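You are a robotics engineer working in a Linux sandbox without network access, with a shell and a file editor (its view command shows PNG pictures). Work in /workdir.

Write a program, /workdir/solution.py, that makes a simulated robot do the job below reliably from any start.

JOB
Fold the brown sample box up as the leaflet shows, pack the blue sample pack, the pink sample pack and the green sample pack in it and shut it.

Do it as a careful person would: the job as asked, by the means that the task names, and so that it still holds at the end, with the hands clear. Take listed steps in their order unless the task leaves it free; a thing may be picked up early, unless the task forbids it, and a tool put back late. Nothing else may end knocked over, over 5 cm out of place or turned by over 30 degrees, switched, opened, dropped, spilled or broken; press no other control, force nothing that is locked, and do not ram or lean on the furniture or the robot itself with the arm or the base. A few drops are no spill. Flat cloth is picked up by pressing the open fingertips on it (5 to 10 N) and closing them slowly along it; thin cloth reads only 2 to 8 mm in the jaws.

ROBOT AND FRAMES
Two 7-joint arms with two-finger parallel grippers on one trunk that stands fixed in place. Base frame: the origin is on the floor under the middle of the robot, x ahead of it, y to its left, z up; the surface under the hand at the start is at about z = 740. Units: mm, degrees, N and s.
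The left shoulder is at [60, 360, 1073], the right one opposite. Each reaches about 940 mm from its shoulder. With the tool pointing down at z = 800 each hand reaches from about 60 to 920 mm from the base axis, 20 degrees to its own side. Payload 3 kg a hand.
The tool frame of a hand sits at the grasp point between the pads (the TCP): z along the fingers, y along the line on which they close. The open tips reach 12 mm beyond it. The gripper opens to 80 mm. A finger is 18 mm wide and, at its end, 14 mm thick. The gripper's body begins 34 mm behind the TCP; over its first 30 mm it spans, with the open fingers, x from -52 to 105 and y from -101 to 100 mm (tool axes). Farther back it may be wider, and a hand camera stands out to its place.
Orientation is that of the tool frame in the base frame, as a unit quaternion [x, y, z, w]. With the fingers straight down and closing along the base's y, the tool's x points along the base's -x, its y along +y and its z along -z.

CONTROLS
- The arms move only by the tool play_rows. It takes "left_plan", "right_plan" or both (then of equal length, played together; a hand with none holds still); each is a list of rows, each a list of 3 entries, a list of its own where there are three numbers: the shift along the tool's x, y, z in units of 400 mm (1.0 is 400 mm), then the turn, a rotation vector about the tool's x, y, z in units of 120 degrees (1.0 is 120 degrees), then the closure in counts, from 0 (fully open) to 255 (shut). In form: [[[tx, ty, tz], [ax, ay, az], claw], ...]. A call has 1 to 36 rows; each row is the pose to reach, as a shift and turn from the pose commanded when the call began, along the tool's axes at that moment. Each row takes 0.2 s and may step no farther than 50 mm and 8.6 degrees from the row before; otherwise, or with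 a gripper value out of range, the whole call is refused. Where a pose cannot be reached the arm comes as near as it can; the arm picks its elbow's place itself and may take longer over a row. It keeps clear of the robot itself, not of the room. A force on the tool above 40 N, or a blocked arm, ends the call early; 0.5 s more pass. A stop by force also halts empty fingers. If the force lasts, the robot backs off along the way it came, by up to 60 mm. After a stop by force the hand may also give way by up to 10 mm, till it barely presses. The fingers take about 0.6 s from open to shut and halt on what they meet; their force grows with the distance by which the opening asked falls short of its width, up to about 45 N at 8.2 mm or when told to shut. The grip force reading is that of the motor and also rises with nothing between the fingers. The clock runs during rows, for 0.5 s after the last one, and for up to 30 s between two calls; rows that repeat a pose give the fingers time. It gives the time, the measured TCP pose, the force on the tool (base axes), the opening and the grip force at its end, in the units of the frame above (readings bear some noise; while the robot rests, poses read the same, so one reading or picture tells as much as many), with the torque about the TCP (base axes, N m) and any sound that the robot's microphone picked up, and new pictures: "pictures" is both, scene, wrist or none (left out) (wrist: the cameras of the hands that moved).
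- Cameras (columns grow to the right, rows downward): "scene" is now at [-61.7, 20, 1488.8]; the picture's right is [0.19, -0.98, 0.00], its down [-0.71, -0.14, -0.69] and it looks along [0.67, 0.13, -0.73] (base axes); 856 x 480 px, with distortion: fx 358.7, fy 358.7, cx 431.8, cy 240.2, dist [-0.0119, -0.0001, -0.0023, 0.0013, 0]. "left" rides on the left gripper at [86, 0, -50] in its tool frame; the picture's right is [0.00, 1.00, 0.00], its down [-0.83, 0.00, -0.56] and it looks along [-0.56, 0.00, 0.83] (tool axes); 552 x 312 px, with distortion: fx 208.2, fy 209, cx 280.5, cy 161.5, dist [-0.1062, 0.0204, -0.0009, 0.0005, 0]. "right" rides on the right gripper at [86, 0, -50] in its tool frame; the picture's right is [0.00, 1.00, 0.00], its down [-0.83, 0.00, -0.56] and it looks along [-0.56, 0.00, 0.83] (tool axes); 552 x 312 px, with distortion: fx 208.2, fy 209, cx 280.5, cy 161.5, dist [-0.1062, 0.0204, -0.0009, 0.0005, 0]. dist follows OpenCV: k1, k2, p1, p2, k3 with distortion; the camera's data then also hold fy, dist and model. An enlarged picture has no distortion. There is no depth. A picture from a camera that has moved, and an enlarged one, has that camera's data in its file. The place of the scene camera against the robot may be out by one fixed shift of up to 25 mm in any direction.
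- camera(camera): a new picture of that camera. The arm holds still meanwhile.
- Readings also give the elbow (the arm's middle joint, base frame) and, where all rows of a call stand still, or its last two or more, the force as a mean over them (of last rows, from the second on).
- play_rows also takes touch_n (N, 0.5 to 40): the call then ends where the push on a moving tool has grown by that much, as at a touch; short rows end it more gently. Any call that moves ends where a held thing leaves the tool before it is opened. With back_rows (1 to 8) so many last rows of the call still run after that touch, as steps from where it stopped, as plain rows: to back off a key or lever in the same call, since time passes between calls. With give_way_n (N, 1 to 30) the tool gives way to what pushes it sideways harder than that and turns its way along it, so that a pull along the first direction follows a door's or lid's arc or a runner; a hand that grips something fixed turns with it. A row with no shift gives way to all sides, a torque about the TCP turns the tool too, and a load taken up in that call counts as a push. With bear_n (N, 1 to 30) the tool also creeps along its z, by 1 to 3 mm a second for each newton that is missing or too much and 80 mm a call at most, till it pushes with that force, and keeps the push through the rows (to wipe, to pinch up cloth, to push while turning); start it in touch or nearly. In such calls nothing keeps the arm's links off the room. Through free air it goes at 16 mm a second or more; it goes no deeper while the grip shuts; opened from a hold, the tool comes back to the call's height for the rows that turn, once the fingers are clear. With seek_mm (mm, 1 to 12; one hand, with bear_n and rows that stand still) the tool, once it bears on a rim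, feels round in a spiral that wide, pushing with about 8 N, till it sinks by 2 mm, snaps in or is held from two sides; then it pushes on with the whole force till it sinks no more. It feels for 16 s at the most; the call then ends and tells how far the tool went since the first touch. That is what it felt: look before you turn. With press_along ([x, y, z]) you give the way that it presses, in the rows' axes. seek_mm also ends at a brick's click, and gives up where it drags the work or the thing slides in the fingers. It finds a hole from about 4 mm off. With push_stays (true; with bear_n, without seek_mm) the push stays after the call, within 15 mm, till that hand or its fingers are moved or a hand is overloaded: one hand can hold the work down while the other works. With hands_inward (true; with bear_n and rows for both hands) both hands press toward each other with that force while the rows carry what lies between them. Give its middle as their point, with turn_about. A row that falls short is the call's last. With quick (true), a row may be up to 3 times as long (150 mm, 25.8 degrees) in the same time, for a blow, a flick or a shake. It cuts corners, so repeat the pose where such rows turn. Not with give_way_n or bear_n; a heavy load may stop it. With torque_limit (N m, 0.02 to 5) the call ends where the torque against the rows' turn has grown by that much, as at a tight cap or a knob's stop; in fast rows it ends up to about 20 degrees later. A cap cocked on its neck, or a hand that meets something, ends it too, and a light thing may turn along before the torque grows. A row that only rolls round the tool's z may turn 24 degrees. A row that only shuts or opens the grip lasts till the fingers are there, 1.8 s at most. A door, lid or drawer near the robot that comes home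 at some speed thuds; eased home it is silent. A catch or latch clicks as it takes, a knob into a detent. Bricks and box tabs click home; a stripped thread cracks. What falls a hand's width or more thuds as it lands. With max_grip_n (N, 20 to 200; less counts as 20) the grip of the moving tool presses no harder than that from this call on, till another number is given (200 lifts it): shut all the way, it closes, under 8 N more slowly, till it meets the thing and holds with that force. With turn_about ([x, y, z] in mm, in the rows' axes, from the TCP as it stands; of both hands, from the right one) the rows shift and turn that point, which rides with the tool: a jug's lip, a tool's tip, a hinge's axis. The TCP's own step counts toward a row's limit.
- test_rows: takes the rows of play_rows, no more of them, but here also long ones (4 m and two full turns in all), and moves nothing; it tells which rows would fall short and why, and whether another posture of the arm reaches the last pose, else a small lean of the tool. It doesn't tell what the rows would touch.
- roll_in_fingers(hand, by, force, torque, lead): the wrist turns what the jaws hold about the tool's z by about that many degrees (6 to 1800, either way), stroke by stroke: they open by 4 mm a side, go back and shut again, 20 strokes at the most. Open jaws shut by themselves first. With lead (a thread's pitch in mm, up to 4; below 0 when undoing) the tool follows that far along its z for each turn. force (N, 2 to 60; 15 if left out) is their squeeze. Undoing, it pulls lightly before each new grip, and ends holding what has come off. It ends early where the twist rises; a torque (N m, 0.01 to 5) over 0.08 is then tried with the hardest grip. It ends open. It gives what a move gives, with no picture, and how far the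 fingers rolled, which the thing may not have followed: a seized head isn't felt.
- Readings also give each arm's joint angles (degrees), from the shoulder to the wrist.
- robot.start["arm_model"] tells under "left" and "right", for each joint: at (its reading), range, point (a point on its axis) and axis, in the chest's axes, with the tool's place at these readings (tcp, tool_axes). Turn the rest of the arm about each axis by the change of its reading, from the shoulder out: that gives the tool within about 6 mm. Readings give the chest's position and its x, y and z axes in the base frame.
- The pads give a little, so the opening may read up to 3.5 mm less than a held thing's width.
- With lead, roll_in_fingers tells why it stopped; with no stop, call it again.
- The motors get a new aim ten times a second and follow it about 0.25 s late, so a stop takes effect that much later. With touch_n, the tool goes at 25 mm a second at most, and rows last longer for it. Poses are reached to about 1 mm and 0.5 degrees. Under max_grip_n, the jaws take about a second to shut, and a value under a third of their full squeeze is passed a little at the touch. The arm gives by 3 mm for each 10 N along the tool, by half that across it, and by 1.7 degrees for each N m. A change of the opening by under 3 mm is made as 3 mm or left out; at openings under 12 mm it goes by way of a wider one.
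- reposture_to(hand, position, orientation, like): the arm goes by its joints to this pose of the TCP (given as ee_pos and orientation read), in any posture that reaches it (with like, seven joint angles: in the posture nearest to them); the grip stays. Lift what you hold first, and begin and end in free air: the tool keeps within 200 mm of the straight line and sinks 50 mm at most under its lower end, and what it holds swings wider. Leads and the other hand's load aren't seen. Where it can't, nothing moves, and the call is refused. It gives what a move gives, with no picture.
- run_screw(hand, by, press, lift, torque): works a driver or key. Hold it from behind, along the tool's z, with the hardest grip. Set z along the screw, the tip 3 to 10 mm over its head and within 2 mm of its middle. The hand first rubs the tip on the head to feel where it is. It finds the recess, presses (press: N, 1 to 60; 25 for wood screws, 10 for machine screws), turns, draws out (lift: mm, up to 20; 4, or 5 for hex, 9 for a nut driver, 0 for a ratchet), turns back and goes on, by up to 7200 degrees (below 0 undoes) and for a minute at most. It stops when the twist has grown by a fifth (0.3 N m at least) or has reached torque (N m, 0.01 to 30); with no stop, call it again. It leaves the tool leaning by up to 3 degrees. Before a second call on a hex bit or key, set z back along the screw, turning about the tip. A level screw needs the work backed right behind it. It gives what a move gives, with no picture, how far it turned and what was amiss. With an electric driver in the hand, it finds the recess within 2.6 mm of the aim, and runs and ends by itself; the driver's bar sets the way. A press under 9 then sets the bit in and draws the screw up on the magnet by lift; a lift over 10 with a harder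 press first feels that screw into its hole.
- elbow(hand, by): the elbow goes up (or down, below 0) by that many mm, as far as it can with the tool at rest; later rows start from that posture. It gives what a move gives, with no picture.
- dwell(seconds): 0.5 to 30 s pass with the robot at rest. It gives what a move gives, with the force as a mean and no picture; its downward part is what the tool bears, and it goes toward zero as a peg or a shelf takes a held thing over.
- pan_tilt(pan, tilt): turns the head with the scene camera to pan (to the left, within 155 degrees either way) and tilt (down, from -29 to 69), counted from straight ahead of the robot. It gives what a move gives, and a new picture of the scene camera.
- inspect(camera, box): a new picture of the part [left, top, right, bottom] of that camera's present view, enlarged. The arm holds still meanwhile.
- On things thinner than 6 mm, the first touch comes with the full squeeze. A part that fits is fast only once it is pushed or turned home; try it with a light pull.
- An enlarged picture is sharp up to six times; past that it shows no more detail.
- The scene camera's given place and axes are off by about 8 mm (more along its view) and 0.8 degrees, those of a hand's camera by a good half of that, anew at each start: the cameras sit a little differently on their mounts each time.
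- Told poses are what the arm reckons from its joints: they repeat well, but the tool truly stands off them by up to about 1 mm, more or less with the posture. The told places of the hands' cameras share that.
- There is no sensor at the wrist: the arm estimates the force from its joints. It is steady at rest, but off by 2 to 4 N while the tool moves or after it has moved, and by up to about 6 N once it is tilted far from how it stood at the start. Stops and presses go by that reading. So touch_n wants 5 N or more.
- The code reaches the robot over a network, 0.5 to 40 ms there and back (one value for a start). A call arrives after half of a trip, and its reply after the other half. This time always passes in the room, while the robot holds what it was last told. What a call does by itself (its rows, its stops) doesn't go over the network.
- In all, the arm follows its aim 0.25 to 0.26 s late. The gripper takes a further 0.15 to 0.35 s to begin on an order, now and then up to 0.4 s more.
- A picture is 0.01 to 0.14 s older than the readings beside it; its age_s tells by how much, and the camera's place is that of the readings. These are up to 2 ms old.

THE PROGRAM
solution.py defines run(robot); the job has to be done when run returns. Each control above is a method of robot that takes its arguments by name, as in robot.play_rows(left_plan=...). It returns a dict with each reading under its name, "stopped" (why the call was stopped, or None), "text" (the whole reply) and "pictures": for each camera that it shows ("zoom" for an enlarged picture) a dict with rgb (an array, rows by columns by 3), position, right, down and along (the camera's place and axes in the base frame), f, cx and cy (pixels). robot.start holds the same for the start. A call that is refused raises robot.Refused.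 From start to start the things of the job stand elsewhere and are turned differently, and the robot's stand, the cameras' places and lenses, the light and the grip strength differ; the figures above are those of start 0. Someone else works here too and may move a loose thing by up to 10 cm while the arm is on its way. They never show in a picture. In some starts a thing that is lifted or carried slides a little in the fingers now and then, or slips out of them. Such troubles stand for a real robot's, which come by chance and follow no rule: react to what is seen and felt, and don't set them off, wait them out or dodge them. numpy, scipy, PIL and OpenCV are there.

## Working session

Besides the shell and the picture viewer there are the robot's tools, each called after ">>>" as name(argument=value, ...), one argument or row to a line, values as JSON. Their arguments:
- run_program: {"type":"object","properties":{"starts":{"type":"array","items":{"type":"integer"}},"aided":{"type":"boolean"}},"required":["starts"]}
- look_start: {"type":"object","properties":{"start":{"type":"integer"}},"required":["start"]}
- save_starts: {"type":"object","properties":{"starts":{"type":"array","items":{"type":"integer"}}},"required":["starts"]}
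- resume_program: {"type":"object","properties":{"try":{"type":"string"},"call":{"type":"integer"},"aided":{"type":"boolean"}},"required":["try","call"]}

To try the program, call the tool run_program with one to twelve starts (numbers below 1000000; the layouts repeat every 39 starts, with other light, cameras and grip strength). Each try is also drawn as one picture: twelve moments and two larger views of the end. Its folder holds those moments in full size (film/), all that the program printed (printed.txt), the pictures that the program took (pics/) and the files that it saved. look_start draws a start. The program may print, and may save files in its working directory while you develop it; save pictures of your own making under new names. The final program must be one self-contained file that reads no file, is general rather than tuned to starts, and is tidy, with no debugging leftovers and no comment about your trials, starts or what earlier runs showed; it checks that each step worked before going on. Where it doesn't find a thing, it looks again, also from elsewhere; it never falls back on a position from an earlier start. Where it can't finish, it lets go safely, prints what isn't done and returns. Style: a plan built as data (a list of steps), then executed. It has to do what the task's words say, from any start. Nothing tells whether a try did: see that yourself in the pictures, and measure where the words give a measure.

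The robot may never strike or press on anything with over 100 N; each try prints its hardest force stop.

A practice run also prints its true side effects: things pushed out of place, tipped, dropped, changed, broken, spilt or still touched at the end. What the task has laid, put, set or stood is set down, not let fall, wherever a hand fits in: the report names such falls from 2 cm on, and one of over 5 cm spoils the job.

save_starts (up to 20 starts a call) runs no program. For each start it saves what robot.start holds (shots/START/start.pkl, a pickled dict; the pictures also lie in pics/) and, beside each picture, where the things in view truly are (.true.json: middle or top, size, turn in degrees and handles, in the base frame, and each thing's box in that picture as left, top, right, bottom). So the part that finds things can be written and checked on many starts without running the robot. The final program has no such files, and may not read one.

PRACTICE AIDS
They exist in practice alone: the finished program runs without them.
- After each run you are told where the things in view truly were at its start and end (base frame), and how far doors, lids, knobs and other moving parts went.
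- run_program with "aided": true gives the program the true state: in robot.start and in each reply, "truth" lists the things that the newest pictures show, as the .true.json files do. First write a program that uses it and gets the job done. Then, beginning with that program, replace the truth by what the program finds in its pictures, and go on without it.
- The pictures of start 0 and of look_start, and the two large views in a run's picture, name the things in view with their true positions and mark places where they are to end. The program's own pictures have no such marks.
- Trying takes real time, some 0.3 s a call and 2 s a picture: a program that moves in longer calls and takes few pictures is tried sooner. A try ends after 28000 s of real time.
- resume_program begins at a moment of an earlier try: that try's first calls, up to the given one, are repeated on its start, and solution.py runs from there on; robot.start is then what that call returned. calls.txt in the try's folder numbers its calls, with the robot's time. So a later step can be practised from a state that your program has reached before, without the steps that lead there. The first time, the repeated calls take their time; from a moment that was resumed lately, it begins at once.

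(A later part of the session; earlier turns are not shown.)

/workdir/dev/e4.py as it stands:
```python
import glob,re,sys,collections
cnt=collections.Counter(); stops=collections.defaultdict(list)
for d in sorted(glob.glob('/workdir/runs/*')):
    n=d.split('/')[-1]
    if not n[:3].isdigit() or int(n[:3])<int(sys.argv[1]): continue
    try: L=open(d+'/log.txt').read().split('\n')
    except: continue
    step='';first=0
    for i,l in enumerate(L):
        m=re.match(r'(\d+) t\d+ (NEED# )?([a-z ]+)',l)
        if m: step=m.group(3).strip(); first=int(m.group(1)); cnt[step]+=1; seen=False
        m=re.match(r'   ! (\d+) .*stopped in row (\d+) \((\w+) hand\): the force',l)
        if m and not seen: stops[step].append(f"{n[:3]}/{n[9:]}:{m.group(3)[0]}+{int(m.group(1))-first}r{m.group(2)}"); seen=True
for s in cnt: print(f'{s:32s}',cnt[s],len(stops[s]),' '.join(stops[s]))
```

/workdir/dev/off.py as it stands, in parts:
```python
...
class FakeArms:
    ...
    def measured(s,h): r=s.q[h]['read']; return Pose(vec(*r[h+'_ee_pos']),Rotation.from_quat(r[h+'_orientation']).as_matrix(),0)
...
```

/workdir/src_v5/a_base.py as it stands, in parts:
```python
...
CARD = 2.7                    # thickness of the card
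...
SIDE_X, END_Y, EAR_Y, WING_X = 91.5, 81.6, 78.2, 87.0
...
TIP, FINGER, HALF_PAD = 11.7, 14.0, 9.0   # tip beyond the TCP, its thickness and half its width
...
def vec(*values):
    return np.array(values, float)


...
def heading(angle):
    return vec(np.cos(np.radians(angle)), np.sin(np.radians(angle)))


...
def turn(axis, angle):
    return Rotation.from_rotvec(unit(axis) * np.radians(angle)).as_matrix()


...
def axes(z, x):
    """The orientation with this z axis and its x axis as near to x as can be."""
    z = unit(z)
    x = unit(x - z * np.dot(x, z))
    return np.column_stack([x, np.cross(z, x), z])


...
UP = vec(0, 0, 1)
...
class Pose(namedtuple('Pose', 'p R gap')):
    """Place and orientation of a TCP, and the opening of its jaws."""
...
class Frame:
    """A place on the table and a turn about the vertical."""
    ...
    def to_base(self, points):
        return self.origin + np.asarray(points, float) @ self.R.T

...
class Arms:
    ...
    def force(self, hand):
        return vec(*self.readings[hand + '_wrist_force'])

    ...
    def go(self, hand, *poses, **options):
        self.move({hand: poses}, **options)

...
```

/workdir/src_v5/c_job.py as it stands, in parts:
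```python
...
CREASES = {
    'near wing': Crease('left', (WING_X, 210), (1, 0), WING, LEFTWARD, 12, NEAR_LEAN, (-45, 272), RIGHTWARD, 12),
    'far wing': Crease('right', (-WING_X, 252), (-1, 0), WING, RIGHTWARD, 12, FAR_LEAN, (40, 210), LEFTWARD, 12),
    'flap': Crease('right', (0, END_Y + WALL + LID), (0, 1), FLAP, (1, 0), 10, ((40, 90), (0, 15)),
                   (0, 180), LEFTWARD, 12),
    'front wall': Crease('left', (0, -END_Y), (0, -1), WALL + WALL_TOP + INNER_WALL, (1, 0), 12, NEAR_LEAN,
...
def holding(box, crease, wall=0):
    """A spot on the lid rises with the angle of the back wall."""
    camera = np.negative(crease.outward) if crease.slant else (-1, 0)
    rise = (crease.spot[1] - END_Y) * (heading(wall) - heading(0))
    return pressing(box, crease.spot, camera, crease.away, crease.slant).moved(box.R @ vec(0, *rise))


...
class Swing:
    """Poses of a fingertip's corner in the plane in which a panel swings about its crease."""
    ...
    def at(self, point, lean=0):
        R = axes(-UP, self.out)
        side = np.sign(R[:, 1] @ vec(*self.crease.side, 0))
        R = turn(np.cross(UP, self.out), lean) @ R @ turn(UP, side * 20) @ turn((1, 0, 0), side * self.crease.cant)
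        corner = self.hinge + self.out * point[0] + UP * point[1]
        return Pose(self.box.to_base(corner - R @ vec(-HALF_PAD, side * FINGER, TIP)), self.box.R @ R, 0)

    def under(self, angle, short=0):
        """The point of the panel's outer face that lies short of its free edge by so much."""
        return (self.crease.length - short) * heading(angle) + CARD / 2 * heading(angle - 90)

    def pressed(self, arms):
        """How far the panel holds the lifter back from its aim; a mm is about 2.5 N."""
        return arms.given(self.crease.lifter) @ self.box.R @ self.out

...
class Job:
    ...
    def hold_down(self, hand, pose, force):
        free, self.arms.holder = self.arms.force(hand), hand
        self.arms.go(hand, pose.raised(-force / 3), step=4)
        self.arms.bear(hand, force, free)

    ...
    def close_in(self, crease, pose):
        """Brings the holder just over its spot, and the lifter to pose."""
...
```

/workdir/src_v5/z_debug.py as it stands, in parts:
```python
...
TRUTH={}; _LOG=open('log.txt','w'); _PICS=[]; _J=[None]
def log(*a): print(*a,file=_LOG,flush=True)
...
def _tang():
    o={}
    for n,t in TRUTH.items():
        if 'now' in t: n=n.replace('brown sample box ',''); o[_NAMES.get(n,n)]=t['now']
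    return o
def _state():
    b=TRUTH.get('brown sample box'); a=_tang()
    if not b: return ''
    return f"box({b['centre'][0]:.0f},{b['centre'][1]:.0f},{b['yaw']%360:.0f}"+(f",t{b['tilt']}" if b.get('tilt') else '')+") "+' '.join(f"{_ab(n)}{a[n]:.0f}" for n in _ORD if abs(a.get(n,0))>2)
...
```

```bash
cd /workdir && cat > dev/x5.py <<'E'
YAW=[20]
def _at(self, point, lean=0):
    R = axes(-UP, self.out)
    side = np.sign(R[:, 1] @ vec(*self.crease.side, 0))
    R = turn(np.cross(UP, self.out), lean) @ R @ turn(UP, side * YAW[0]) @ turn((1, 0, 0), side * self.crease.cant)
    corner = self.hinge + self.out * point[0] + UP * point[1]
    return Pose(self.box.to_base(corner - R @ vec(-HALF_PAD, side * FINGER, TIP)), self.box.R @ R, 0)
Swing.at=_at
def _exp(self,name,top,dwell=4):
    arms,box=self.arms,self.eyes.box
    first=True
    for yaw,cant,y in VARS:
        YAW[0]=yaw
        crease=CREASES[name]._replace(cant=cant,hinge=(-WING_X,y)); swing=Swing(box,crease); start=crease.length+8; lifter='right'
        if first:
            self.close_in(crease, swing.at((start, 4))); self.hold_down('left',holding(box,crease),23); first=False
        arms.go(lifter,swing.at((start,20)),swing.at((start,4)),step=20)
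        arms.go(lifter,swing.at((start,-CARD/2-2)),step=3)
        swing.hinge[2]+=arms.measured(lifter).p[2]-swing.at((start,-CARD/2)).p[2]
        low=-CARD/2-0.7
        arms.go(lifter,swing.at((start,low)))
        for bite in np.arange(-4,14,2):
            arms.go(lifter, swing.at((crease.length - bite, low)), step=2)
            if swing.pressed(arms) > 3: break
        swing.hinge += swing.out * (swing.pressed(arms) + 0.7 - bite)
        arms.go(lifter, *[swing.at(swing.under(a, 6) + vec(0, low + CARD / 2 + min(a / 3, 2))) for a in (3,6,9)])
        out=[]
        for short in (6,5,4.5,4,3.5,3,2.5,2,1.5,1,0.5):
            arms.go(lifter, swing.at(swing.under(9, short) + vec(0, low + CARD / 2 + 2)))
            f=box.R.T@arms.force(lifter); a=_tang()['far wing']; out.append(f"{a:.1f}({f[0]:.0f},{f[1]:.0f},{f[2]:.0f})")
            if a<2: break
        log('VAR',yaw,cant,y,*out)
        arms.go(lifter,swing.at((start,15)),step=5)
    raise SystemExit
Job.crease=_exp
E
./mr 091_start40 228 'far wing' "VERBOSE=(); VARS=[(20,12,252),(8,12,252),(0,12,252),(8,6,252),(0,4,252),(-8,12,252),(20,12,225),(8,12,225),(20,12,252)]
$(cat dev/x5.py)"
```

```text
state of call 228
```

>>> resume_program(
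  try="091_start40",
  call=228,
  aided=true,
)

```text
start 40: the program ran to its end; ended at 798 s after 313 calls; force stops 2, the hardest at 40 N; side effects: sample box lid is still touched; picture: runs/093_start40/film.png
truly, at the start (base frame, mm): brown sample box middle [727.0, -223.0, 741.0], turned 174.0 degrees; blue sample pack middle [622.0, 193.0, 749.0], turned -117.0 degrees; brown sample box inside top [727.0, -224.0, 743.0], turned 174.0 degrees; pink sample pack middle [755.0, 189.0, 749.0], turned 67.0 degrees; green sample pack middle [857.0, 241.0, 749.0], turned 100.0 degrees; brown sample box right side middle [612.0, -210.0, 741.0], turned to 0.0 degrees (shut 90.0, open 0.0); brown sample box right back ear middle [601.0, -315.0, 741.0], turned to 0.0 degrees (shut 90.0, open 0.0); brown sample box right front ear middle [623.0, -103.0, 741.0], turned to -0.0 degrees (shut 90.0, open 0.0); brown sample box back wall middle [715.0, -328.0, 741.0], turned to -0.0 degrees (shut 90.0, open 0.0); brown sample box right lid wing middle [599.0, -419.0, 741.0], turned to 0.0 degrees (shut 90.0, open 0.0); brown sample box front wall middle [738.0, -117.0, 741.0], turned to -0.0 degrees (shut 90.0, open 0.0); brown sample box wall top middle [741.0, -90.0, 741.0], turned to -0.0 degrees (shut 90.0, open 0.0); brown sample box lid middle [704.0, -428.0, 741.0], turned to 0.0 degrees (shut 90.0, open 0.0); brown sample box inner wall middle [744.0, -63.0, 741.0], turned to 0.0 degrees (shut 90.0, open 0.0); brown sample box left side middle [842.0, -235.0, 741.0], turned to 0.0 degrees (shut 90.0, open 0.0); brown sample box left back ear middle [830.0, -340.0, 741.0], turned to 0.0 degrees (shut 90.0, open 0.0)
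truly, at the end (base frame, mm): brown sample box middle [620.0, -66.0, 784.0], turned 175.0 degrees; blue sample pack middle [624.0, 238.0, 749.0], turned -90.0 degrees; brown sample box inside top [620.0, -68.0, 784.0], turned 175.0 degrees; pink sample pack middle [755.0, 189.0, 749.0], turned 67.0 degrees; green sample pack middle [857.0, 241.0, 749.0], turned 100.0 degrees; brown sample box lid middle [602.0, -260.0, 741.0], turned to 0.1 degrees (shut 90.0, open 0.0); brown sample box right lid wing middle [515.0, -255.0, 760.0], turned to 90.6 degrees (shut 90.0, open 0.0); brown sample box left lid wing middle [707.0, -272.0, 742.0], turned to 0.0 degrees (shut 90.0, open 0.0); brown sample box lid flap middle [594.0, -355.0, 742.0], turned to 1.1 degrees (shut 90.0, open 0.0); brown sample box back wall middle [611.0, -159.0, 741.0], turned to 31.1 degrees (shut 90.0, open 0.0); brown sample box right back ear middle [548.0, -139.0, 764.0], turned to 89.5 degrees (shut 90.0, open 0.0); brown sample box left back ear middle [677.0, -153.0, 763.0], turned to 84.8 degrees (shut 90.0, open 0.0); brown sample box right side middle [527.0, -70.0, 804.0], turned to 88.9 degrees (shut 90.0, open 0.0); brown sample box left side middle [710.0, -87.0, 805.0], turned to 88.9 degrees (shut 90.0, open 0.0); brown sample box wall top middle [624.0, -24.0, 866.0], turned to 84.9 degrees (shut 90.0, open 0.0); brown sample box inner wall middle [624.0, -15.0, 844.0], turned to 94.2 degrees (shut 90.0, open 0.0)
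truly, parts that move: brown sample box right side turns from 90 (shut) to 0 (open) degrees: 0 at the start, 0 to 89 on the way, 88.9 at the end; brown sample box right back ear turns from 90 (shut) to 0 (open) degrees: 0 at the start, 0 to 89.8 on the way, 89.5 at the end; brown sample box right front ear turns from 90 (shut) to 0 (open) degrees: -0 at the start, -0 to 89.6 on the way, 89.6 at the end; brown sample box back wall turns from 90 (shut) to 0 (open) degrees: -0 at the start, -0 to 31.3 on the way, 31.1 at the end; brown sample box right lid wing turns from 90 (shut) to 0 (open) degrees: 0 at the start, 0 to 90.8 on the way, 90.6 at the end; brown sample box front wall turns from 90 (shut) to 0 (open) degrees: -0 at the start, -0 to -0 on the way, -0 at the end; brown sample box wall top turns from 90 (shut) to 0 (open) degrees: -0 at the start, -0 to 85.2 on the way, 84.9 at the end; brown sample box lid turns from 90 (shut) to 0 (open) degrees: 0 at the start, -0.3 to 0.1 on the way, 0.1 at the end
fold the far wing up: stopped in row 5 (left hand): the force on the tool passed its limit at 40 N (the readings are from after the stop) (hand on the other arm); the commanded pose is now the measured one
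fold the far wing up: stopped in row 5 (left hand): the force on the tool passed its limit at 40 N (the readings are from after the stop); the commanded pose is now the measured one
```

```bash
cd /workdir && cat $(ls -d runs/* | tail -1)/log.txt | cut -c1-250
```

```text
edge 534 left 400 station 614 -40 box(608,-57,179,t31) NBE90 FBE85 NW91 BW31  b(-11,-295,9,-89) p(-143,-249,9,68) g(-244,-302,9,-79) err(-1.8,-0.5,0.0) 
4 t451 fold the far wing up 
VAR 20 12 252 10.9(-14,4,-2) 10.7(-13,3,-2) 10.6(-12,3,-2) 10.6(-10,3,-3) 10.6(-10,3,-3) 9.6(-9,3,-3) 9.4(-8,3,-2) 9.4(-8,3,-3) 9.1(-6,3,-3) 9.1(-6,3,-2) 8.9(-3,2,-3)
VAR 8 12 252 -0.0(-0,2,1)
VAR 0 12 252 10.4(-15,1,-2) 10.2(-13,1,-2) 10.2(-13,1,-2) 9.3(-11,1,-2) 9.3(-11,1,-2) 8.9(-8,4,-2) 8.9(-8,3,-2) 8.9(-8,3,-2) 8.0(-5,2,-2) 8.0(-5,2,-2) 8.0(-5,2,-2)
   ! 70 the right forearm leant on something, up to 8 N
   ! 71 the right forearm leant on something, up to 10 N
   ! 72 the right forearm leant on something, up to 12 N
   ! 73 the right forearm leant on something, up to 8 N
   ! 74 the right forearm leant on something, up to 11 N
   ! 76 the right forearm leant on something, up to 6 N
VAR 8 6 252 9.0(-10,-0,-5) 0.3(0,-1,-3)
   ! 77 the right forearm leant on something, up to 6 N
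VAR 0 4 252 0.3(1,1,-1)
VAR -8 12 252 0.3(0,1,-2)
   ! 93 the left wrist leant on something, up to 21 N stopped in row 5 (left hand): the force on the tool passed its limit a : 1, the hardest at 40 N
   TROUBLE stopped in row 5 (left hand): the force on the tool passed its limit at 40 N (the readings are from after the stop) (hand on the other arm); the commanded pose is now the measured one
   ! 94 the right forearm leant on something, up to 10 N
   ! 95 left hand out of reach, approached as far as the arm can: row 3 (row 3: the arm would meet the other arm; short by 3.0 mm and 0.0 degrees)
101 t563 fold the far wing up #2 <- box(612,-59,178,t31) NS89 FS89 NFE90 NBE90 FBE85 WT85 IW94 NW91 BW31 err(-2.7,-1.0,-0.1) 
VAR 20 12 252 10.7(-11,1,-4) 10.1(-9,1,-3) 10.2(-8,1,-4) 10.2(-8,1,-4) 10.1(-5,2,-4) 10.1(-5,2,-4) 9.9(-4,2,-4) 9.9(-4,2,-4) 9.3(-3,2,-4) 9.3(-2,2,-4) 7.7(-0,1,-4)
VAR 8 12 252 10.1(-13,2,-2) -0.0(-0,-0,-3)
VAR 0 12 252 9.4(-13,3,-3) 9.2(-10,3,-3) 8.4(-8,3,-3) 8.4(-7,3,-4) 8.4(-7,3,-4) 8.2(-5,3,-3) 8.2(-5,3,-3) 7.3(-2,4,-3) 7.8(-2,4,-4) 7.8(-2,4,-4) 0.3(0,3,-2)
VAR 8 6 252 10.5(-15,3,-2) 10.3(-13,3,-2) -0.0(-1,1,-1)
   ! 178 the right forearm leant on something, up to 5 N
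   ! 181 the right forearm leant on something, up to 10 N
VAR 0 4 252 0.0(-1,1,-1)
VAR -8 12 252 0.0(1,1,-1)
   ! 191 the left wrist leant on something, up to 21 N stopped in row 5 (left hand): the force on the tool passed its limit a : 2, the hardest at 40 N
   TROUBLE stopped in row 5 (left hand): the force on the tool passed its limit at 40 N (the readings are from after the stop); the commanded pose is now the measured one
   ! 192 the right forearm leant on something, up to 9 N
   ! 193 left hand out of reach, approached as far as the arm can: row 3 (row 3: the arm would meet the other arm; short by 10.0 mm and 0.0 degrees)
199 t678 fold the far wing up #3 <- box(616,-62,176,t31) NS89 FS89 NFE90 NBE90 FBE85 WT85 IW94 NW91 BW31 err(-3.1,-0.9,0.8) 
VAR 20 12 252 10.5(-14,2,-4) 9.8(-11,2,-3) 10.2(-12,2,-4) 10.2(-10,2,-4) 10.0(-8,3,-3) 9.8(-7,2,-3) 9.8(-7,2,-3) 9.5(-6,2,-3) 8.7(-5,2,-3) 8.7(-5,3,-3) 7.7(-3,3,-2)
VAR 8 12 252 0.2(-1,0,-2)
VAR 0 12 252 7.6(-13,1,-2) 7.6(-11,1,-3) 7.6(-11,1,-2) 7.4(-8,2,-2) 7.4(-8,2,-2) 7.2(-8,2,-2) 6.3(-5,2,-2) 6.3(-5,2,-2) 6.3(-5,2,-2) 0.6(-2,1,-0)
VAR 8 6 252 9.4(-13,3,-3) 9.9(-12,3,-4) 9.9(-9,4,-4) 9.9(-9,3,-4) 0.0(-1,-0,-2)
   ! 283 the right forearm leant on something, up to 5 N
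VAR 0 4 252 0.0(0,0,-1)
VAR -8 12 252 0.0(0,-0,-3)
   ! 294 the right forearm leant on something, up to 23 N
   ! 295 the right forearm leant on something, up to 21 N
   ! 296 the right forearm leant on something, up to 31 N
   ! 297 the right forearm leant on something, up to 31 N
   ! 298 the right forearm leant on something, up to 5 N
VAR 20 12 225 0.0(-0,0,-1)
   ! 299 the right forearm leant on something, up to 5 N
   ! 303 the right forearm leant on something, up to 21 N
   ! 304 the right forearm leant on something, up to 21 N
VAR 8 12 225 0.0(1,1,-1)
   ! 310 the right forearm leant on something, up to 9 N
   ! 311 the right forearm leant on something, up to 15 N
VAR 20 12 252 0.0(0,1,-0)
```

```bash
cd /workdir && grep -H "leant\|other arm" runs/{077,081,091}*/log.txt | sed 's/runs\///; s/\/log.txt//' | cut -c1-220; echo; python3 dev/e4.py 091; python3 dev/e4.py 081; python3 dev/e4.py 077
```

```text
091_start40:   ! 220 left hand out of reach, approached as far as the arm can: row 2 (row 2: the arm would meet the other arm; short by 11.0 mm and 0.0 degrees)
091_start40:   TROUBLE left hand out of reach, approached as far as the arm can: row 2 (row 2: the arm would meet the other arm; short by 11.0 mm and 0.0 degrees)

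clear the packs off the work place 21 0 
fold the near side up            13 1 091/51:l+9r2
lay the blank square             12 0 
fold the far side up             14 0 
fold the front ears in           13 1 091/45:r+5r1
fold the back ears in            13 1 091/59:l+8r5
lift the front wall              12 0 
roll the inner wall over         16 2 091/41:l+7r5 091/41:l+7r3
press the back ears in           11 0 
raise the back wall              11 0 
fold the near wing up            11 0 
fold the far wing up             26 2 093/40:l+89r5 093/40:l+90r5
fold the flap up                 11 0 
set the tray down                12 0 
set the tray well on the table   4 0 
pack the blue pack               11 0 
pack the pink pack               18 0 
make room for the green pack     10 0 
pack the green pack              10 0 
leave room for the wings         10 0 
shut the lid                     20 10 091/45:r+1r17 091/45:r+1r18 091/45:r+1r18 091/45:r+1r18 091/45:r+1r18 091/47:r+1r18 091/47:r+1r18 091/47:r+1r18 091/47:r+1r18 091/47:r+1r18
put the blank back               2 0 
put the tray back                2 0 
bring the blank within reach     3 0 
clear the packs off the work place 42 0 
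fold the near side up            25 1 091/51:l+9r2
lay the blank square             24 0 
fold the far side up             26 0 
fold the front ears in           25 1 091/45:r+5r1
fold the back ears in            25 1 091/59:l+8r5
lift the front wall              24 0 
roll the inner wall over         28 2 091/41:l+7r5 091/41:l+7r3
press the back ears in           23 0 
fold the near wing up            30 0 
fold the far wing up             42 2 093/40:l+89r5 093/40:l+90r5
fold the flap up                 28 0 
raise the back wall              29 0 
pack the blue pack               26 0 
pack the pink pack               33 0 
make room for the green pack     22 0 
pack the green pack              22 0 
leave room for the wings         22 0 
shut the lid                     45 17 081/109:l+8r2 081/115:r+7r10 081/115:r+9r9 081/115:r+7r9 081/115:r+7r9 083/540:l+7r12 083/540:r+5r17 091/45:r+1r17 091/45:r+1r18 091/45:r+1r18 091/45:r+1r18 091/45:r+1r18 091/47:r+1r18 091/47:r+1r18 091/47:r+1r18 091/47:r+1r18 091/47:r+1r18
set the tray well on the table   10 0 
bring the blank within reach     4 0 
put the blank back               8 0 
set the tray down                13 0 
put the tray back                2 0 
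clear the packs off the work place 62 0 
bring the blank within reach     5 0 
fold the near side up            38 3 077/114:r+10r2 077/92:l+11r3 091/51:l+9r2
lay the blank square             35 0 
fold the far side up             37 0 
fold the front ears in           37 3 077/114:r+6r1 077/87:r+14r5 091/45:r+5r1
fold the back ears in            37 2 077/100:l+8r5 091/59:l+8r5
lift the front wall              35 0 
roll the inner wall over         39 2 091/41:l+7r5 091/41:l+7r3
press the back ears in           34 0 
fold the near wing up            42 0 
fold the far wing up             53 2 093/40:l+89r5 093/40:l+90r5
put the blank back               10 0 
fold the flap up                 39 0 
raise the back wall              40 0 
pack the blue pack               37 0 
pack the pink pack               44 0 
make room for the green pack     33 0 
pack the green pack              33 0 
leave room for the wings         33 0 
shut the lid                     56 17 081/109:l+8r2 081/115:r+7r10 081/115:r+9r9 081/115:r+7r9 081/115:r+7r9 083/540:l+7r12 083/540:r+5r17 091/45:r+1r17 091/45:r+1r18 091/45:r+1r18 091/45:r+1r18 091/45:r+1r18 091/47:r+1r18 091/47:r+1r18 091/47:r+1r18 091/47:r+1r18 091/47:r+1r18
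set the tray well on the table   12 0 
set the tray down                13 0 
put the tray back                2 0 
```

```bash
cd /workdir && cat > dev/x5.py <<'E'
def _exp(self,name,top,dwell=4):
    arms,box=self.arms,self.eyes.box
    first=True
    for short,deep in VARS:
        crease=CREASES[name]._replace(slant=16); swing=Swing(box,crease); start=crease.length+8; lifter='right'
        if first:
            self.close_in(crease, swing.at((start, 4))); self.hold_down('left',holding(box,crease),23); first=False
        arms.go(lifter,swing.at((start,4)),step=20)
        arms.go(lifter,swing.at((start,-CARD/2-2)),step=3)
        swing.hinge[2]+=arms.measured(lifter).p[2]-swing.at((start,-CARD/2)).p[2]
        low=-CARD/2-deep
        arms.go(lifter,swing.at((start,low)))
        for bite in np.arange(-2,14,2):
            arms.go(lifter, swing.at((crease.length - bite, low)), step=2)
            if swing.pressed(arms) > 2.3: break
        swing.hinge += swing.out * (swing.pressed(arms) + 0.7 - bite)
        out=[f'{bite} {swing.pressed(arms):.1f}']
        for aa in ((3,),(6,9,12)):
            arms.go(lifter, *[swing.at(swing.under(a, short) + vec(0, low + CARD / 2 + min(a / 3, 2))) for a in aa])
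            f=box.R.T@arms.force(lifter); a=_tang()['far wing']; out.append(f"{a:.1f}({f[0]:.0f},{f[1]:.0f},{f[2]:.0f})")
        log('VAR',short,deep,*out,_state()[:22])
        arms.go(lifter,swing.at((start,15)),step=5)
    raise SystemExit
Job.crease=_exp
E
./mr 091_start40 228 'far wing' "VERBOSE=(); VARS=[(4.7,.7),(3.5,.7),(4.7,1.5),(7,.7)]*4+[(8,.7),(8,1.5),(9,.7),(9,1.5)]
$(cat dev/x5.py)"
```

```text
state of call 228
```

>>> resume_program(
  try="091_start40",
  call=228,
  aided=true,
)

```text
start 40: the program ran to its end; ended at 649 s after 197 calls; force stops 0; side effects: sample box lid is still touched; picture: runs/094_start40/film.png
truly, at the start (base frame, mm): brown sample box middle [727.0, -223.0, 741.0], turned 174.0 degrees; blue sample pack middle [622.0, 193.0, 749.0], turned -117.0 degrees; brown sample box inside top [727.0, -224.0, 743.0], turned 174.0 degrees; pink sample pack middle [755.0, 189.0, 749.0], turned 67.0 degrees; green sample pack middle [857.0, 241.0, 749.0], turned 100.0 degrees; brown sample box right side middle [612.0, -210.0, 741.0], turned to 0.0 degrees (shut 90.0, open 0.0); brown sample box right back ear middle [601.0, -315.0, 741.0], turned to 0.0 degrees (shut 90.0, open 0.0); brown sample box right front ear middle [623.0, -103.0, 741.0], turned to -0.0 degrees (shut 90.0, open 0.0); brown sample box back wall middle [715.0, -328.0, 741.0], turned to -0.0 degrees (shut 90.0, open 0.0); brown sample box right lid wing middle [599.0, -419.0, 741.0], turned to 0.0 degrees (shut 90.0, open 0.0); brown sample box front wall middle [738.0, -117.0, 741.0], turned to -0.0 degrees (shut 90.0, open 0.0); brown sample box wall top middle [741.0, -90.0, 741.0], turned to -0.0 degrees (shut 90.0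, open 0.0); brown sample box lid middle [704.0, -428.0, 741.0], turned to 0.0 degrees (shut 90.0, open 0.0); brown sample box inner wall middle [744.0, -63.0, 741.0], turned to 0.0 degrees (shut 90.0, open 0.0); brown sample box left side middle [842.0, -235.0, 741.0], turned to 0.0 degrees (shut 90.0, open 0.0); brown sample box left back ear middle [830.0, -340.0, 741.0], turned to 0.0 degrees (shut 90.0, open 0.0)
truly, at the end (base frame, mm): brown sample box middle [617.0, -63.0, 784.0], turned 175.0 degrees; blue sample pack middle [624.0, 238.0, 749.0], turned -90.0 degrees; brown sample box inside top [617.0, -65.0, 784.0], turned 175.0 degrees; pink sample pack middle [755.0, 189.0, 749.0], turned 67.0 degrees; green sample pack middle [857.0, 241.0, 749.0], turned 100.0 degrees; brown sample box lid middle [601.0, -256.0, 741.0], turned to 0.1 degrees (shut 90.0, open 0.0); brown sample box right lid wing middle [515.0, -253.0, 760.0], turned to 90.7 degrees (shut 90.0, open 0.0); brown sample box left lid wing middle [706.0, -268.0, 742.0], turned to 0.8 degrees (shut 90.0, open 0.0); brown sample box lid flap middle [594.0, -352.0, 742.0], turned to 1.2 degrees (shut 90.0, open 0.0); brown sample box back wall middle [609.0, -156.0, 741.0], turned to 31.2 degrees (shut 90.0, open 0.0); brown sample box right back ear middle [546.0, -137.0, 764.0], turned to 89.6 degrees (shut 90.0, open 0.0); brown sample box left back ear middle [675.0, -149.0, 763.0], turned to 84.8 degrees (shut 90.0, open 0.0); brown sample box right side middle [524.0, -68.0, 805.0], turned to 88.9 degrees (shut 90.0, open 0.0); brown sample box left side middle [708.0, -82.0, 805.0], turned to 88.9 degrees (shut 90.0, open 0.0); brown sample box wall top middle [620.0, -21.0, 866.0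], turned to 85.0 degrees (shut 90.0, open 0.0); brown sample box inner wall middle [621.0, -12.0, 844.0], turned to 94.1 degrees (shut 90.0, open 0.0)
truly, parts that move: brown sample box right side turns from 90 (shut) to 0 (open) degrees: 0 at the start, 0 to 89 on the way, 88.9 at the end; brown sample box right back ear turns from 90 (shut) to 0 (open) degrees: 0 at the start, 0 to 89.8 on the way, 89.6 at the end; brown sample box right front ear turns from 90 (shut) to 0 (open) degrees: -0 at the start, -0 to 89.6 on the way, 89.6 at the end; brown sample box back wall turns from 90 (shut) to 0 (open) degrees: -0 at the start, -0 to 31.3 on the way, 31.2 at the end; brown sample box right lid wing turns from 90 (shut) to 0 (open) degrees: 0 at the start, 0 to 90.8 on the way, 90.7 at the end; brown sample box front wall turns from 90 (shut) to 0 (open) degrees: -0 at the start, -0 to -0 on the way, -0 at the end; brown sample box wall top turns from 90 (shut) to 0 (open) degrees: -0 at the start, -0 to 85.2 on the way, 85 at the end; brown sample box lid turns from 90 (shut) to 0 (open) degrees: 0 at the start, -0.2 to 0.1 on the way, 0.1 at the end
```

```bash
cd /workdir && cat $(ls -d runs/* | tail -1)/log.txt | cut -c1-250
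```

```text
edge 534 left 400 station 614 -40 box(608,-57,179,t31) NBE90 FBE85 NW91 BW31  b(-11,-295,9,-89) p(-143,-249,9,68) g(-244,-302,9,-79) err(-1.8,-0.5,0.0) 
4 t451 fold the far wing up 
VAR 4.7 0.7 2 3.0 4.0(-13,1,-3) 12.1(-10,2,-5) box(609,-58,179,t31) N
VAR 3.5 0.7 2 2.7 3.7(-13,-1,-3) 11.0(-10,1,-4) box(610,-58,179,t31) N
VAR 4.7 1.5 2 3.0 1.8(-12,1,-2) 9.8(-10,3,-3) box(610,-59,178,t31) N
VAR 7 0.7 4 3.6 4.2(-17,1,-2) 11.0(-14,2,-3) box(611,-60,178,t31) N
VAR 4.7 0.7 4 2.9 3.1(-13,-1,-2) 10.3(-9,-0,-3) box(612,-60,177,t31) N
VAR 3.5 0.7 4 2.5 2.8(-11,0,-4) 10.4(-8,-1,-6) box(612,-60,177,t31) N
VAR 4.7 1.5 4 2.8 0.9(-11,-2,-2) 9.6(-10,1,-4) box(613,-61,177,t31) N
VAR 7 0.7 4 2.6 2.0(-16,3,-3) 9.8(-13,3,-3) box(614,-61,177,t31) N
VAR 4.7 0.7 6 3.1 1.6(-15,2,-2) 10.0(-11,1,-2) box(614,-61,176,t31) N
VAR 3.5 0.7 6 3.0 1.7(-10,0,-2) 9.9(-7,1,-3) box(614,-61,176,t31) N
VAR 4.7 1.5 -2 2.6 -0.0(-1,1,2) -0.0(1,0,-1) box(614,-61,176,t31) N
VAR 7 0.7 6 3.2 1.1(-16,1,-2) 9.4(-16,3,-3) box(615,-62,176,t31) N
VAR 4.7 0.7 6 2.5 0.7(-12,0,-1) 8.8(-10,1,-4) box(616,-62,176,t31) N
VAR 3.5 0.7 6 2.7 0.2(-9,-1,-1) 9.3(-8,-0,-4) box(616,-62,176,t31) N
VAR 4.7 1.5 -2 2.8 0.0(-2,2,1) 0.0(0,-0,-3) box(616,-62,176,t31) N
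VAR 7 0.7 -2 2.3 0.0(-4,-0,1) 1.3(0,-1,-2) box(616,-62,176,t31) N
VAR 8 0.7 6 3.1 1.4(-17,2,-1) 9.7(-13,2,-3) box(617,-63,175,t31) N
VAR 8 1.5 -2 2.7 -0.0(-4,-1,3) -0.0(-1,0,-3) box(617,-63,175,t31) N
VAR 9 0.7 -2 2.4 0.0(-1,-0,3) 4.9(-2,3,-4) box(617,-63,175,t31) N
VAR 9 1.5 -2 3.0 0.8(-3,-1,2) 4.7(-1,-1,-3) box(617,-63,175,t31) N
```

```bash
cd /workdir && cat > dev/x5.py <<'E'
YAW=[20]
def _at(self, point, lean=0):
    R = axes(-UP, self.out)
    side = np.sign(R[:, 1] @ vec(*self.crease.side, 0))
    R = turn(np.cross(UP, self.out), lean) @ R @ turn(UP, side * YAW[0]) @ turn((1, 0, 0), side * self.crease.cant)
    corner = self.hinge + self.out * point[0] + UP * point[1]
    return Pose(self.box.to_base(corner - R @ vec(-HALF_PAD, side * FINGER, TIP)), self.box.R @ R, 0)
Swing.at=_at
def _exp(self,name,top,dwell=4):
    arms,box=self.arms,self.eyes.box
    first=True
    for yaw,cant,short in VARS:
        YAW[0]=yaw
        b=TRUTH['brown sample box']; tb=Frame(*(vec(*b['centre'])-turn(UP,b['yaw'])@vec(0,END_Y*(1-heading(31)[0]),0))[:2],b['yaw'])
        crease=CREASES[name]._replace(slant=18,cant=cant); swing=Swing(tb,crease); start=crease.length+6; lifter='right'
        if first:
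            self.close_in(crease, swing.at((start, 4))); self.hold_down('left',holding(box,crease),23); first=False
        arms.go(lifter,swing.at((start,4)),step=20)
        arms.go(lifter,swing.at((start,-CARD/2-2)),step=3)
        swing.hinge[2]+=arms.measured(lifter).p[2]-swing.at((start,-CARD/2)).p[2]
        low=-CARD/2-0.7
        arms.go(lifter,*[swing.at((start-w,low)) for w in (0,2,4,6)])
        for bite in (4,6,8,10):
            arms.go(lifter, swing.at((crease.length - bite, low)), step=2)
            if swing.pressed(arms) > 3.5: break
        swing.hinge += swing.out * (swing.pressed(arms) + 0.7 - bite)
        out=[f'{bite} {swing.pressed(arms):.1f}']
        for aa in ((3,6,9,12),(14,),(15,),(15,)):
            arms.go(lifter, *[swing.at(swing.under(a, short) + vec(0, low + CARD / 2 + min(a / 3, 2))) for a in aa])
            f=box.R.T@arms.force(lifter); a=_tang()['far wing']; out.append(f"{a:.1f}({f[0]:.0f},{f[1]:.0f},{f[2]:.0f})")
            if a<2 or a>14.5: break
        arms.go(lifter,swing.at((start,15)),step=5)
        log('VAR',yaw,cant,short,*out,_state()[:17],_tang()['far wing'])
        if _tang()['far wing']>4: break
    raise SystemExit
Job.crease=_exp
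E
./mr 091_start40 228 'far wing' "VERBOSE=(); VARS=[(20,12,7),(20,12,4.7),(30,12,7),(30,12,4.7),(20,18,7),(0,14,6)]*3
$(cat dev/x5.py)"
```

```text
state of call 228
```

>>> resume_program(
  try="091_start40",
  call=228,
  aided=true,
)

```text
start 40: the program ran to its end; ended at 809 s after 302 calls; force stops 1, the hardest at 40 N; side effects: sample box lid is still touched; picture: runs/095_start40/film.png
truly, at the start (base frame, mm): brown sample box middle [727.0, -223.0, 741.0], turned 174.0 degrees; blue sample pack middle [622.0, 193.0, 749.0], turned -117.0 degrees; brown sample box inside top [727.0, -224.0, 743.0], turned 174.0 degrees; pink sample pack middle [755.0, 189.0, 749.0], turned 67.0 degrees; green sample pack middle [857.0, 241.0, 749.0], turned 100.0 degrees; brown sample box right side middle [612.0, -210.0, 741.0], turned to 0.0 degrees (shut 90.0, open 0.0); brown sample box right back ear middle [601.0, -315.0, 741.0], turned to 0.0 degrees (shut 90.0, open 0.0); brown sample box right front ear middle [623.0, -103.0, 741.0], turned to -0.0 degrees (shut 90.0, open 0.0); brown sample box back wall middle [715.0, -328.0, 741.0], turned to -0.0 degrees (shut 90.0, open 0.0); brown sample box right lid wing middle [599.0, -419.0, 741.0], turned to 0.0 degrees (shut 90.0, open 0.0); brown sample box front wall middle [738.0, -117.0, 741.0], turned to -0.0 degrees (shut 90.0, open 0.0); brown sample box wall top middle [741.0, -90.0, 741.0], turned to -0.0 degrees (shut 90.0, open 0.0); brown sample box lid middle [704.0, -428.0, 741.0], turned to 0.0 degrees (shut 90.0, open 0.0); brown sample box inner wall middle [744.0, -63.0, 741.0], turned to 0.0 degrees (shut 90.0, open 0.0); brown sample box left side middle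 [842.0, -235.0, 741.0], turned to 0.0 degrees (shut 90.0, open 0.0); brown sample box left back ear middle [830.0, -340.0, 741.0], turned to 0.0 degrees (shut 90.0, open 0.0)
truly, at the end (base frame, mm): brown sample box middle [624.0, -58.0, 784.0], turned 175.0 degrees; blue sample pack middle [624.0, 238.0, 749.0], turned -90.0 degrees; brown sample box inside top [624.0, -61.0, 784.0], turned 175.0 degrees; pink sample pack middle [755.0, 189.0, 749.0], turned 67.0 degrees; green sample pack middle [857.0, 241.0, 749.0], turned 100.0 degrees; brown sample box lid middle [609.0, -252.0, 741.0], turned to 0.1 degrees (shut 90.0, open 0.0); brown sample box right lid wing middle [522.0, -248.0, 760.0], turned to 90.5 degrees (shut 90.0, open 0.0); brown sample box left lid wing middle [713.0, -264.0, 743.0], turned to 4.1 degrees (shut 90.0, open 0.0); brown sample box lid flap middle [601.0, -348.0, 742.0], turned to 1.1 degrees (shut 90.0, open 0.0); brown sample box back wall middle [617.0, -152.0, 741.0], turned to 31.1 degrees (shut 90.0, open 0.0); brown sample box right back ear middle [553.0, -133.0, 764.0], turned to 89.4 degrees (shut 90.0, open 0.0); brown sample box left back ear middle [682.0, -145.0, 763.0], turned to 84.2 degrees (shut 90.0, open 0.0); brown sample box right side middle [531.0, -63.0, 804.0], turned to 88.8 degrees (shut 90.0, open 0.0); brown sample box left side middle [715.0, -78.0, 804.0], turned to 88.8 degrees (shut 90.0, open 0.0); brown sample box wall top middle [627.0, -16.0, 866.0], turned to 83.1 degrees (shut 90.0, open 0.0); brown sample box inner wall middle [628.0, -8.0, 844.0], turned to 96.0 degrees (shut 90.0, open 0.0)
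truly, parts that move: brown sample box right side turns from 90 (shut) to 0 (open) degrees: 0 at the start, 0 to 89 on the way, 88.8 at the end; brown sample box right back ear turns from 90 (shut) to 0 (open) degrees: 0 at the start, 0 to 89.8 on the way, 89.4 at the end; brown sample box right front ear turns from 90 (shut) to 0 (open) degrees: -0 at the start, -0 to 89.9 on the way, 89.6 at the end; brown sample box back wall turns from 90 (shut) to 0 (open) degrees: -0 at the start, -0 to 32.3 on the way, 31.1 at the end; brown sample box right lid wing turns from 90 (shut) to 0 (open) degrees: 0 at the start, 0 to 90.8 on the way, 90.5 at the end; brown sample box front wall turns from 90 (shut) to 0 (open) degrees: -0 at the start, -0 to 90.3 on the way, 89.4 at the end; brown sample box wall top turns from 90 (shut) to 0 (open) degrees: -0 at the start, -0 to 85.2 on the way, 83.1 at the end; brown sample box lid turns from 90 (shut) to 0 (open) degrees: 0 at the start, -1.1 to 0.1 on the way, 0.1 at the end
fold the far wing up: stopped in row 3 (left hand): the force on the tool passed its limit at 40 N (the readings are from after the stop); the commanded pose is now the measured one
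```

```bash
cd /workdir && cat $(ls -d runs/* | tail -1)/log.txt | cut -c1-250
```

```text
edge 534 left 400 station 614 -40 box(608,-57,179,t31) NBE90 FBE85 NW91 BW31  b(-11,-295,9,-89) p(-143,-249,9,68) g(-244,-302,9,-79) err(-1.8,-0.5,0.0) 
4 t451 fold the far wing up 
VAR 20 12 7 4 3.7 12.8(-15,5,-4) 14.7(-14,5,-4) box(610,-58,179,t -0.0
VAR 20 12 4.7 8 4.0 12.8(-13,3,-4) 13.5(-13,2,-4) 13.5(-13,3,-4) 13.5(-13,3,-4) box(611,-59,178,t -0.0
VAR 30 12 7 6 3.6 12.2(-14,6,-4) 14.6(-14,6,-5) box(612,-60,177,t -0.0
VAR 30 12 4.7 4 3.9 12.5(-12,0,-4) 13.1(-13,-0,-4) 13.1(-13,0,-4) 13.5(-13,0,-4) box(613,-60,177,t -0.0
VAR 20 18 7 10 1.4 -0.0(-0,0,0) box(613,-61,177,t -0.0
VAR 0 14 6 4 3.9 12.4(-15,1,-5) 13.7(-15,4,-5) 14.8(-14,3,-6) box(614,-61,177,t -0.0
VAR 20 12 7 8 4.2 -0.0(1,1,-2) box(615,-62,176,t -0.0
VAR 20 12 4.7 6 3.9 11.3(-11,3,-4) 12.5(-11,3,-4) 12.9(-12,2,-4) 12.9(-11,3,-4) box(616,-62,176,t -0.0
VAR 30 12 7 8 4.1 13.0(-16,4,-3) 14.0(-15,3,-3) 14.7(-15,4,-4) box(618,-63,175,t -0.0
VAR 30 12 4.7 6 3.5 11.8(-11,2,-4) 12.2(-11,1,-5) 12.2(-11,1,-5) 12.2(-11,2,-5) box(618,-63,175,t -0.0
   ! 110 the right forearm leant on something, up to 9 N
VAR 20 18 7 10 1.5 -0.0(0,-1,-2) box(619,-64,175,t -0.0
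VAR 0 14 6 6 3.8 11.5(-15,3,-3) 12.9(-15,3,-3) 13.9(-15,3,-3) 13.9(-15,3,-3) box(619,-64,174,t -0.0
VAR 20 12 7 4 3.9 11.9(-13,4,-3) 13.0(-13,4,-3) 14.1(-13,4,-4) 14.1(-13,4,-4) box(621,-65,174,t -0.0
VAR 20 12 4.7 8 4.7 10.7(-12,0,-4) 12.1(-12,1,-4) 12.1(-11,1,-4) 12.1(-12,1,-4) box(622,-65,173,t -0.0
   ! 147 the right forearm leant on something, up to 4 N
VAR 30 12 7 6 4.2 -0.0(-0,2,-1) box(622,-65,173,t -0.0
   ! 153 the right forearm leant on something, up to 4 N
   ! 158 stopped in row 3 (left hand): the force on the tool passed its limit a : 1, the hardest at 40 N
   TROUBLE stopped in row 3 (left hand): the force on the tool passed its limit at 40 N (the readings are from after the stop); the commanded pose is now the measured one
166 t636 NEED# set the tray down <- box(623,-65,173,t31) NS89 FS89 NFE90 NBE90 FBE84 WT85 IW94 NW91 BW31 err(-2.5,-0.4,0.1) 
    ok box(625,-56,173) NS89 FS89 NFE90 NBE90 FBE84 FW89 WT83 IW96 NW91 BW32  err(-2.1,-1.8,-0.3) 
178 t657 NEED# put the blank back <- box(625,-56,173) NS89 FS89 NFE90 NBE90 FBE84 FW89 WT83 IW96 NW91 BW32 err(-2.1,-1.8,-0.3) 
    ok box(613,-38,180) NS89 FS89 NFE90 NBE90 FBE84 FW89 WT83 IW96 NW91 BW32  err(-1.9,-1.4,-0.2) 
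188 t674 fold the far wing up #2 <- box(613,-38,180) NS89 FS89 NFE90 NBE90 FBE84 FW89 WT83 IW96 NW91 BW32 err(-1.9,-1.4,-0.2) 
VAR 20 12 7 6 4.5 -0.0(-0,2,-2) box(614,-52,180,t 0.0
VAR 20 12 4.7 8 4.5 13.5(-10,1,-5) 15.3(-10,1,-4) box(615,-53,179,t 0.0
VAR 30 12 7 6 4.5 13.4(-14,3,-3) 15.0(-14,2,-3) box(617,-54,178,t 0.7
VAR 30 12 4.7 4 4.1 14.9(-10,-2,-3) box(617,-55,178,t 1.0
VAR 20 18 7 4 3.9 14.3(-13,-0,-3) 16.4(-13,-1,-4) box(618,-55,178,t 1.6
VAR 0 14 6 4 3.8 3.3(-1,0,-1) 3.3(-0,0,-1) 3.3(-0,1,-1) 3.3(-0,1,-1) box(619,-56,178,t 3.3
VAR 20 12 7 8 4.2 17.0(-14,1,-4) box(620,-56,177,t 2.6
VAR 20 12 4.7 6 4.2 15.9(-11,1,-3) box(621,-57,177,t 2.5
VAR 30 12 7 6 3.5 16.7(-12,-1,-4) box(621,-57,177,t 2.9
VAR 30 12 4.7 8 4.4 16.3(-11,-0,-3) box(622,-57,176,t 3.0
VAR 20 18 7 4 3.7 16.1(-13,1,-2) box(622,-58,176,t 3.5
VAR 0 14 6 4 4.1 12.6(-13,0,-1) 14.3(-12,2,-1) 14.5(-11,2,-2) 14.5(-11,2,-2) box(623,-58,176,t 3.9
VAR 20 12 7 6 3.8 17.9(-12,2,-2) box(624,-58,176,t 3.8
VAR 20 12 4.7 8 4.0 16.6(-12,0,-2) box(624,-58,175,t 4.1
```

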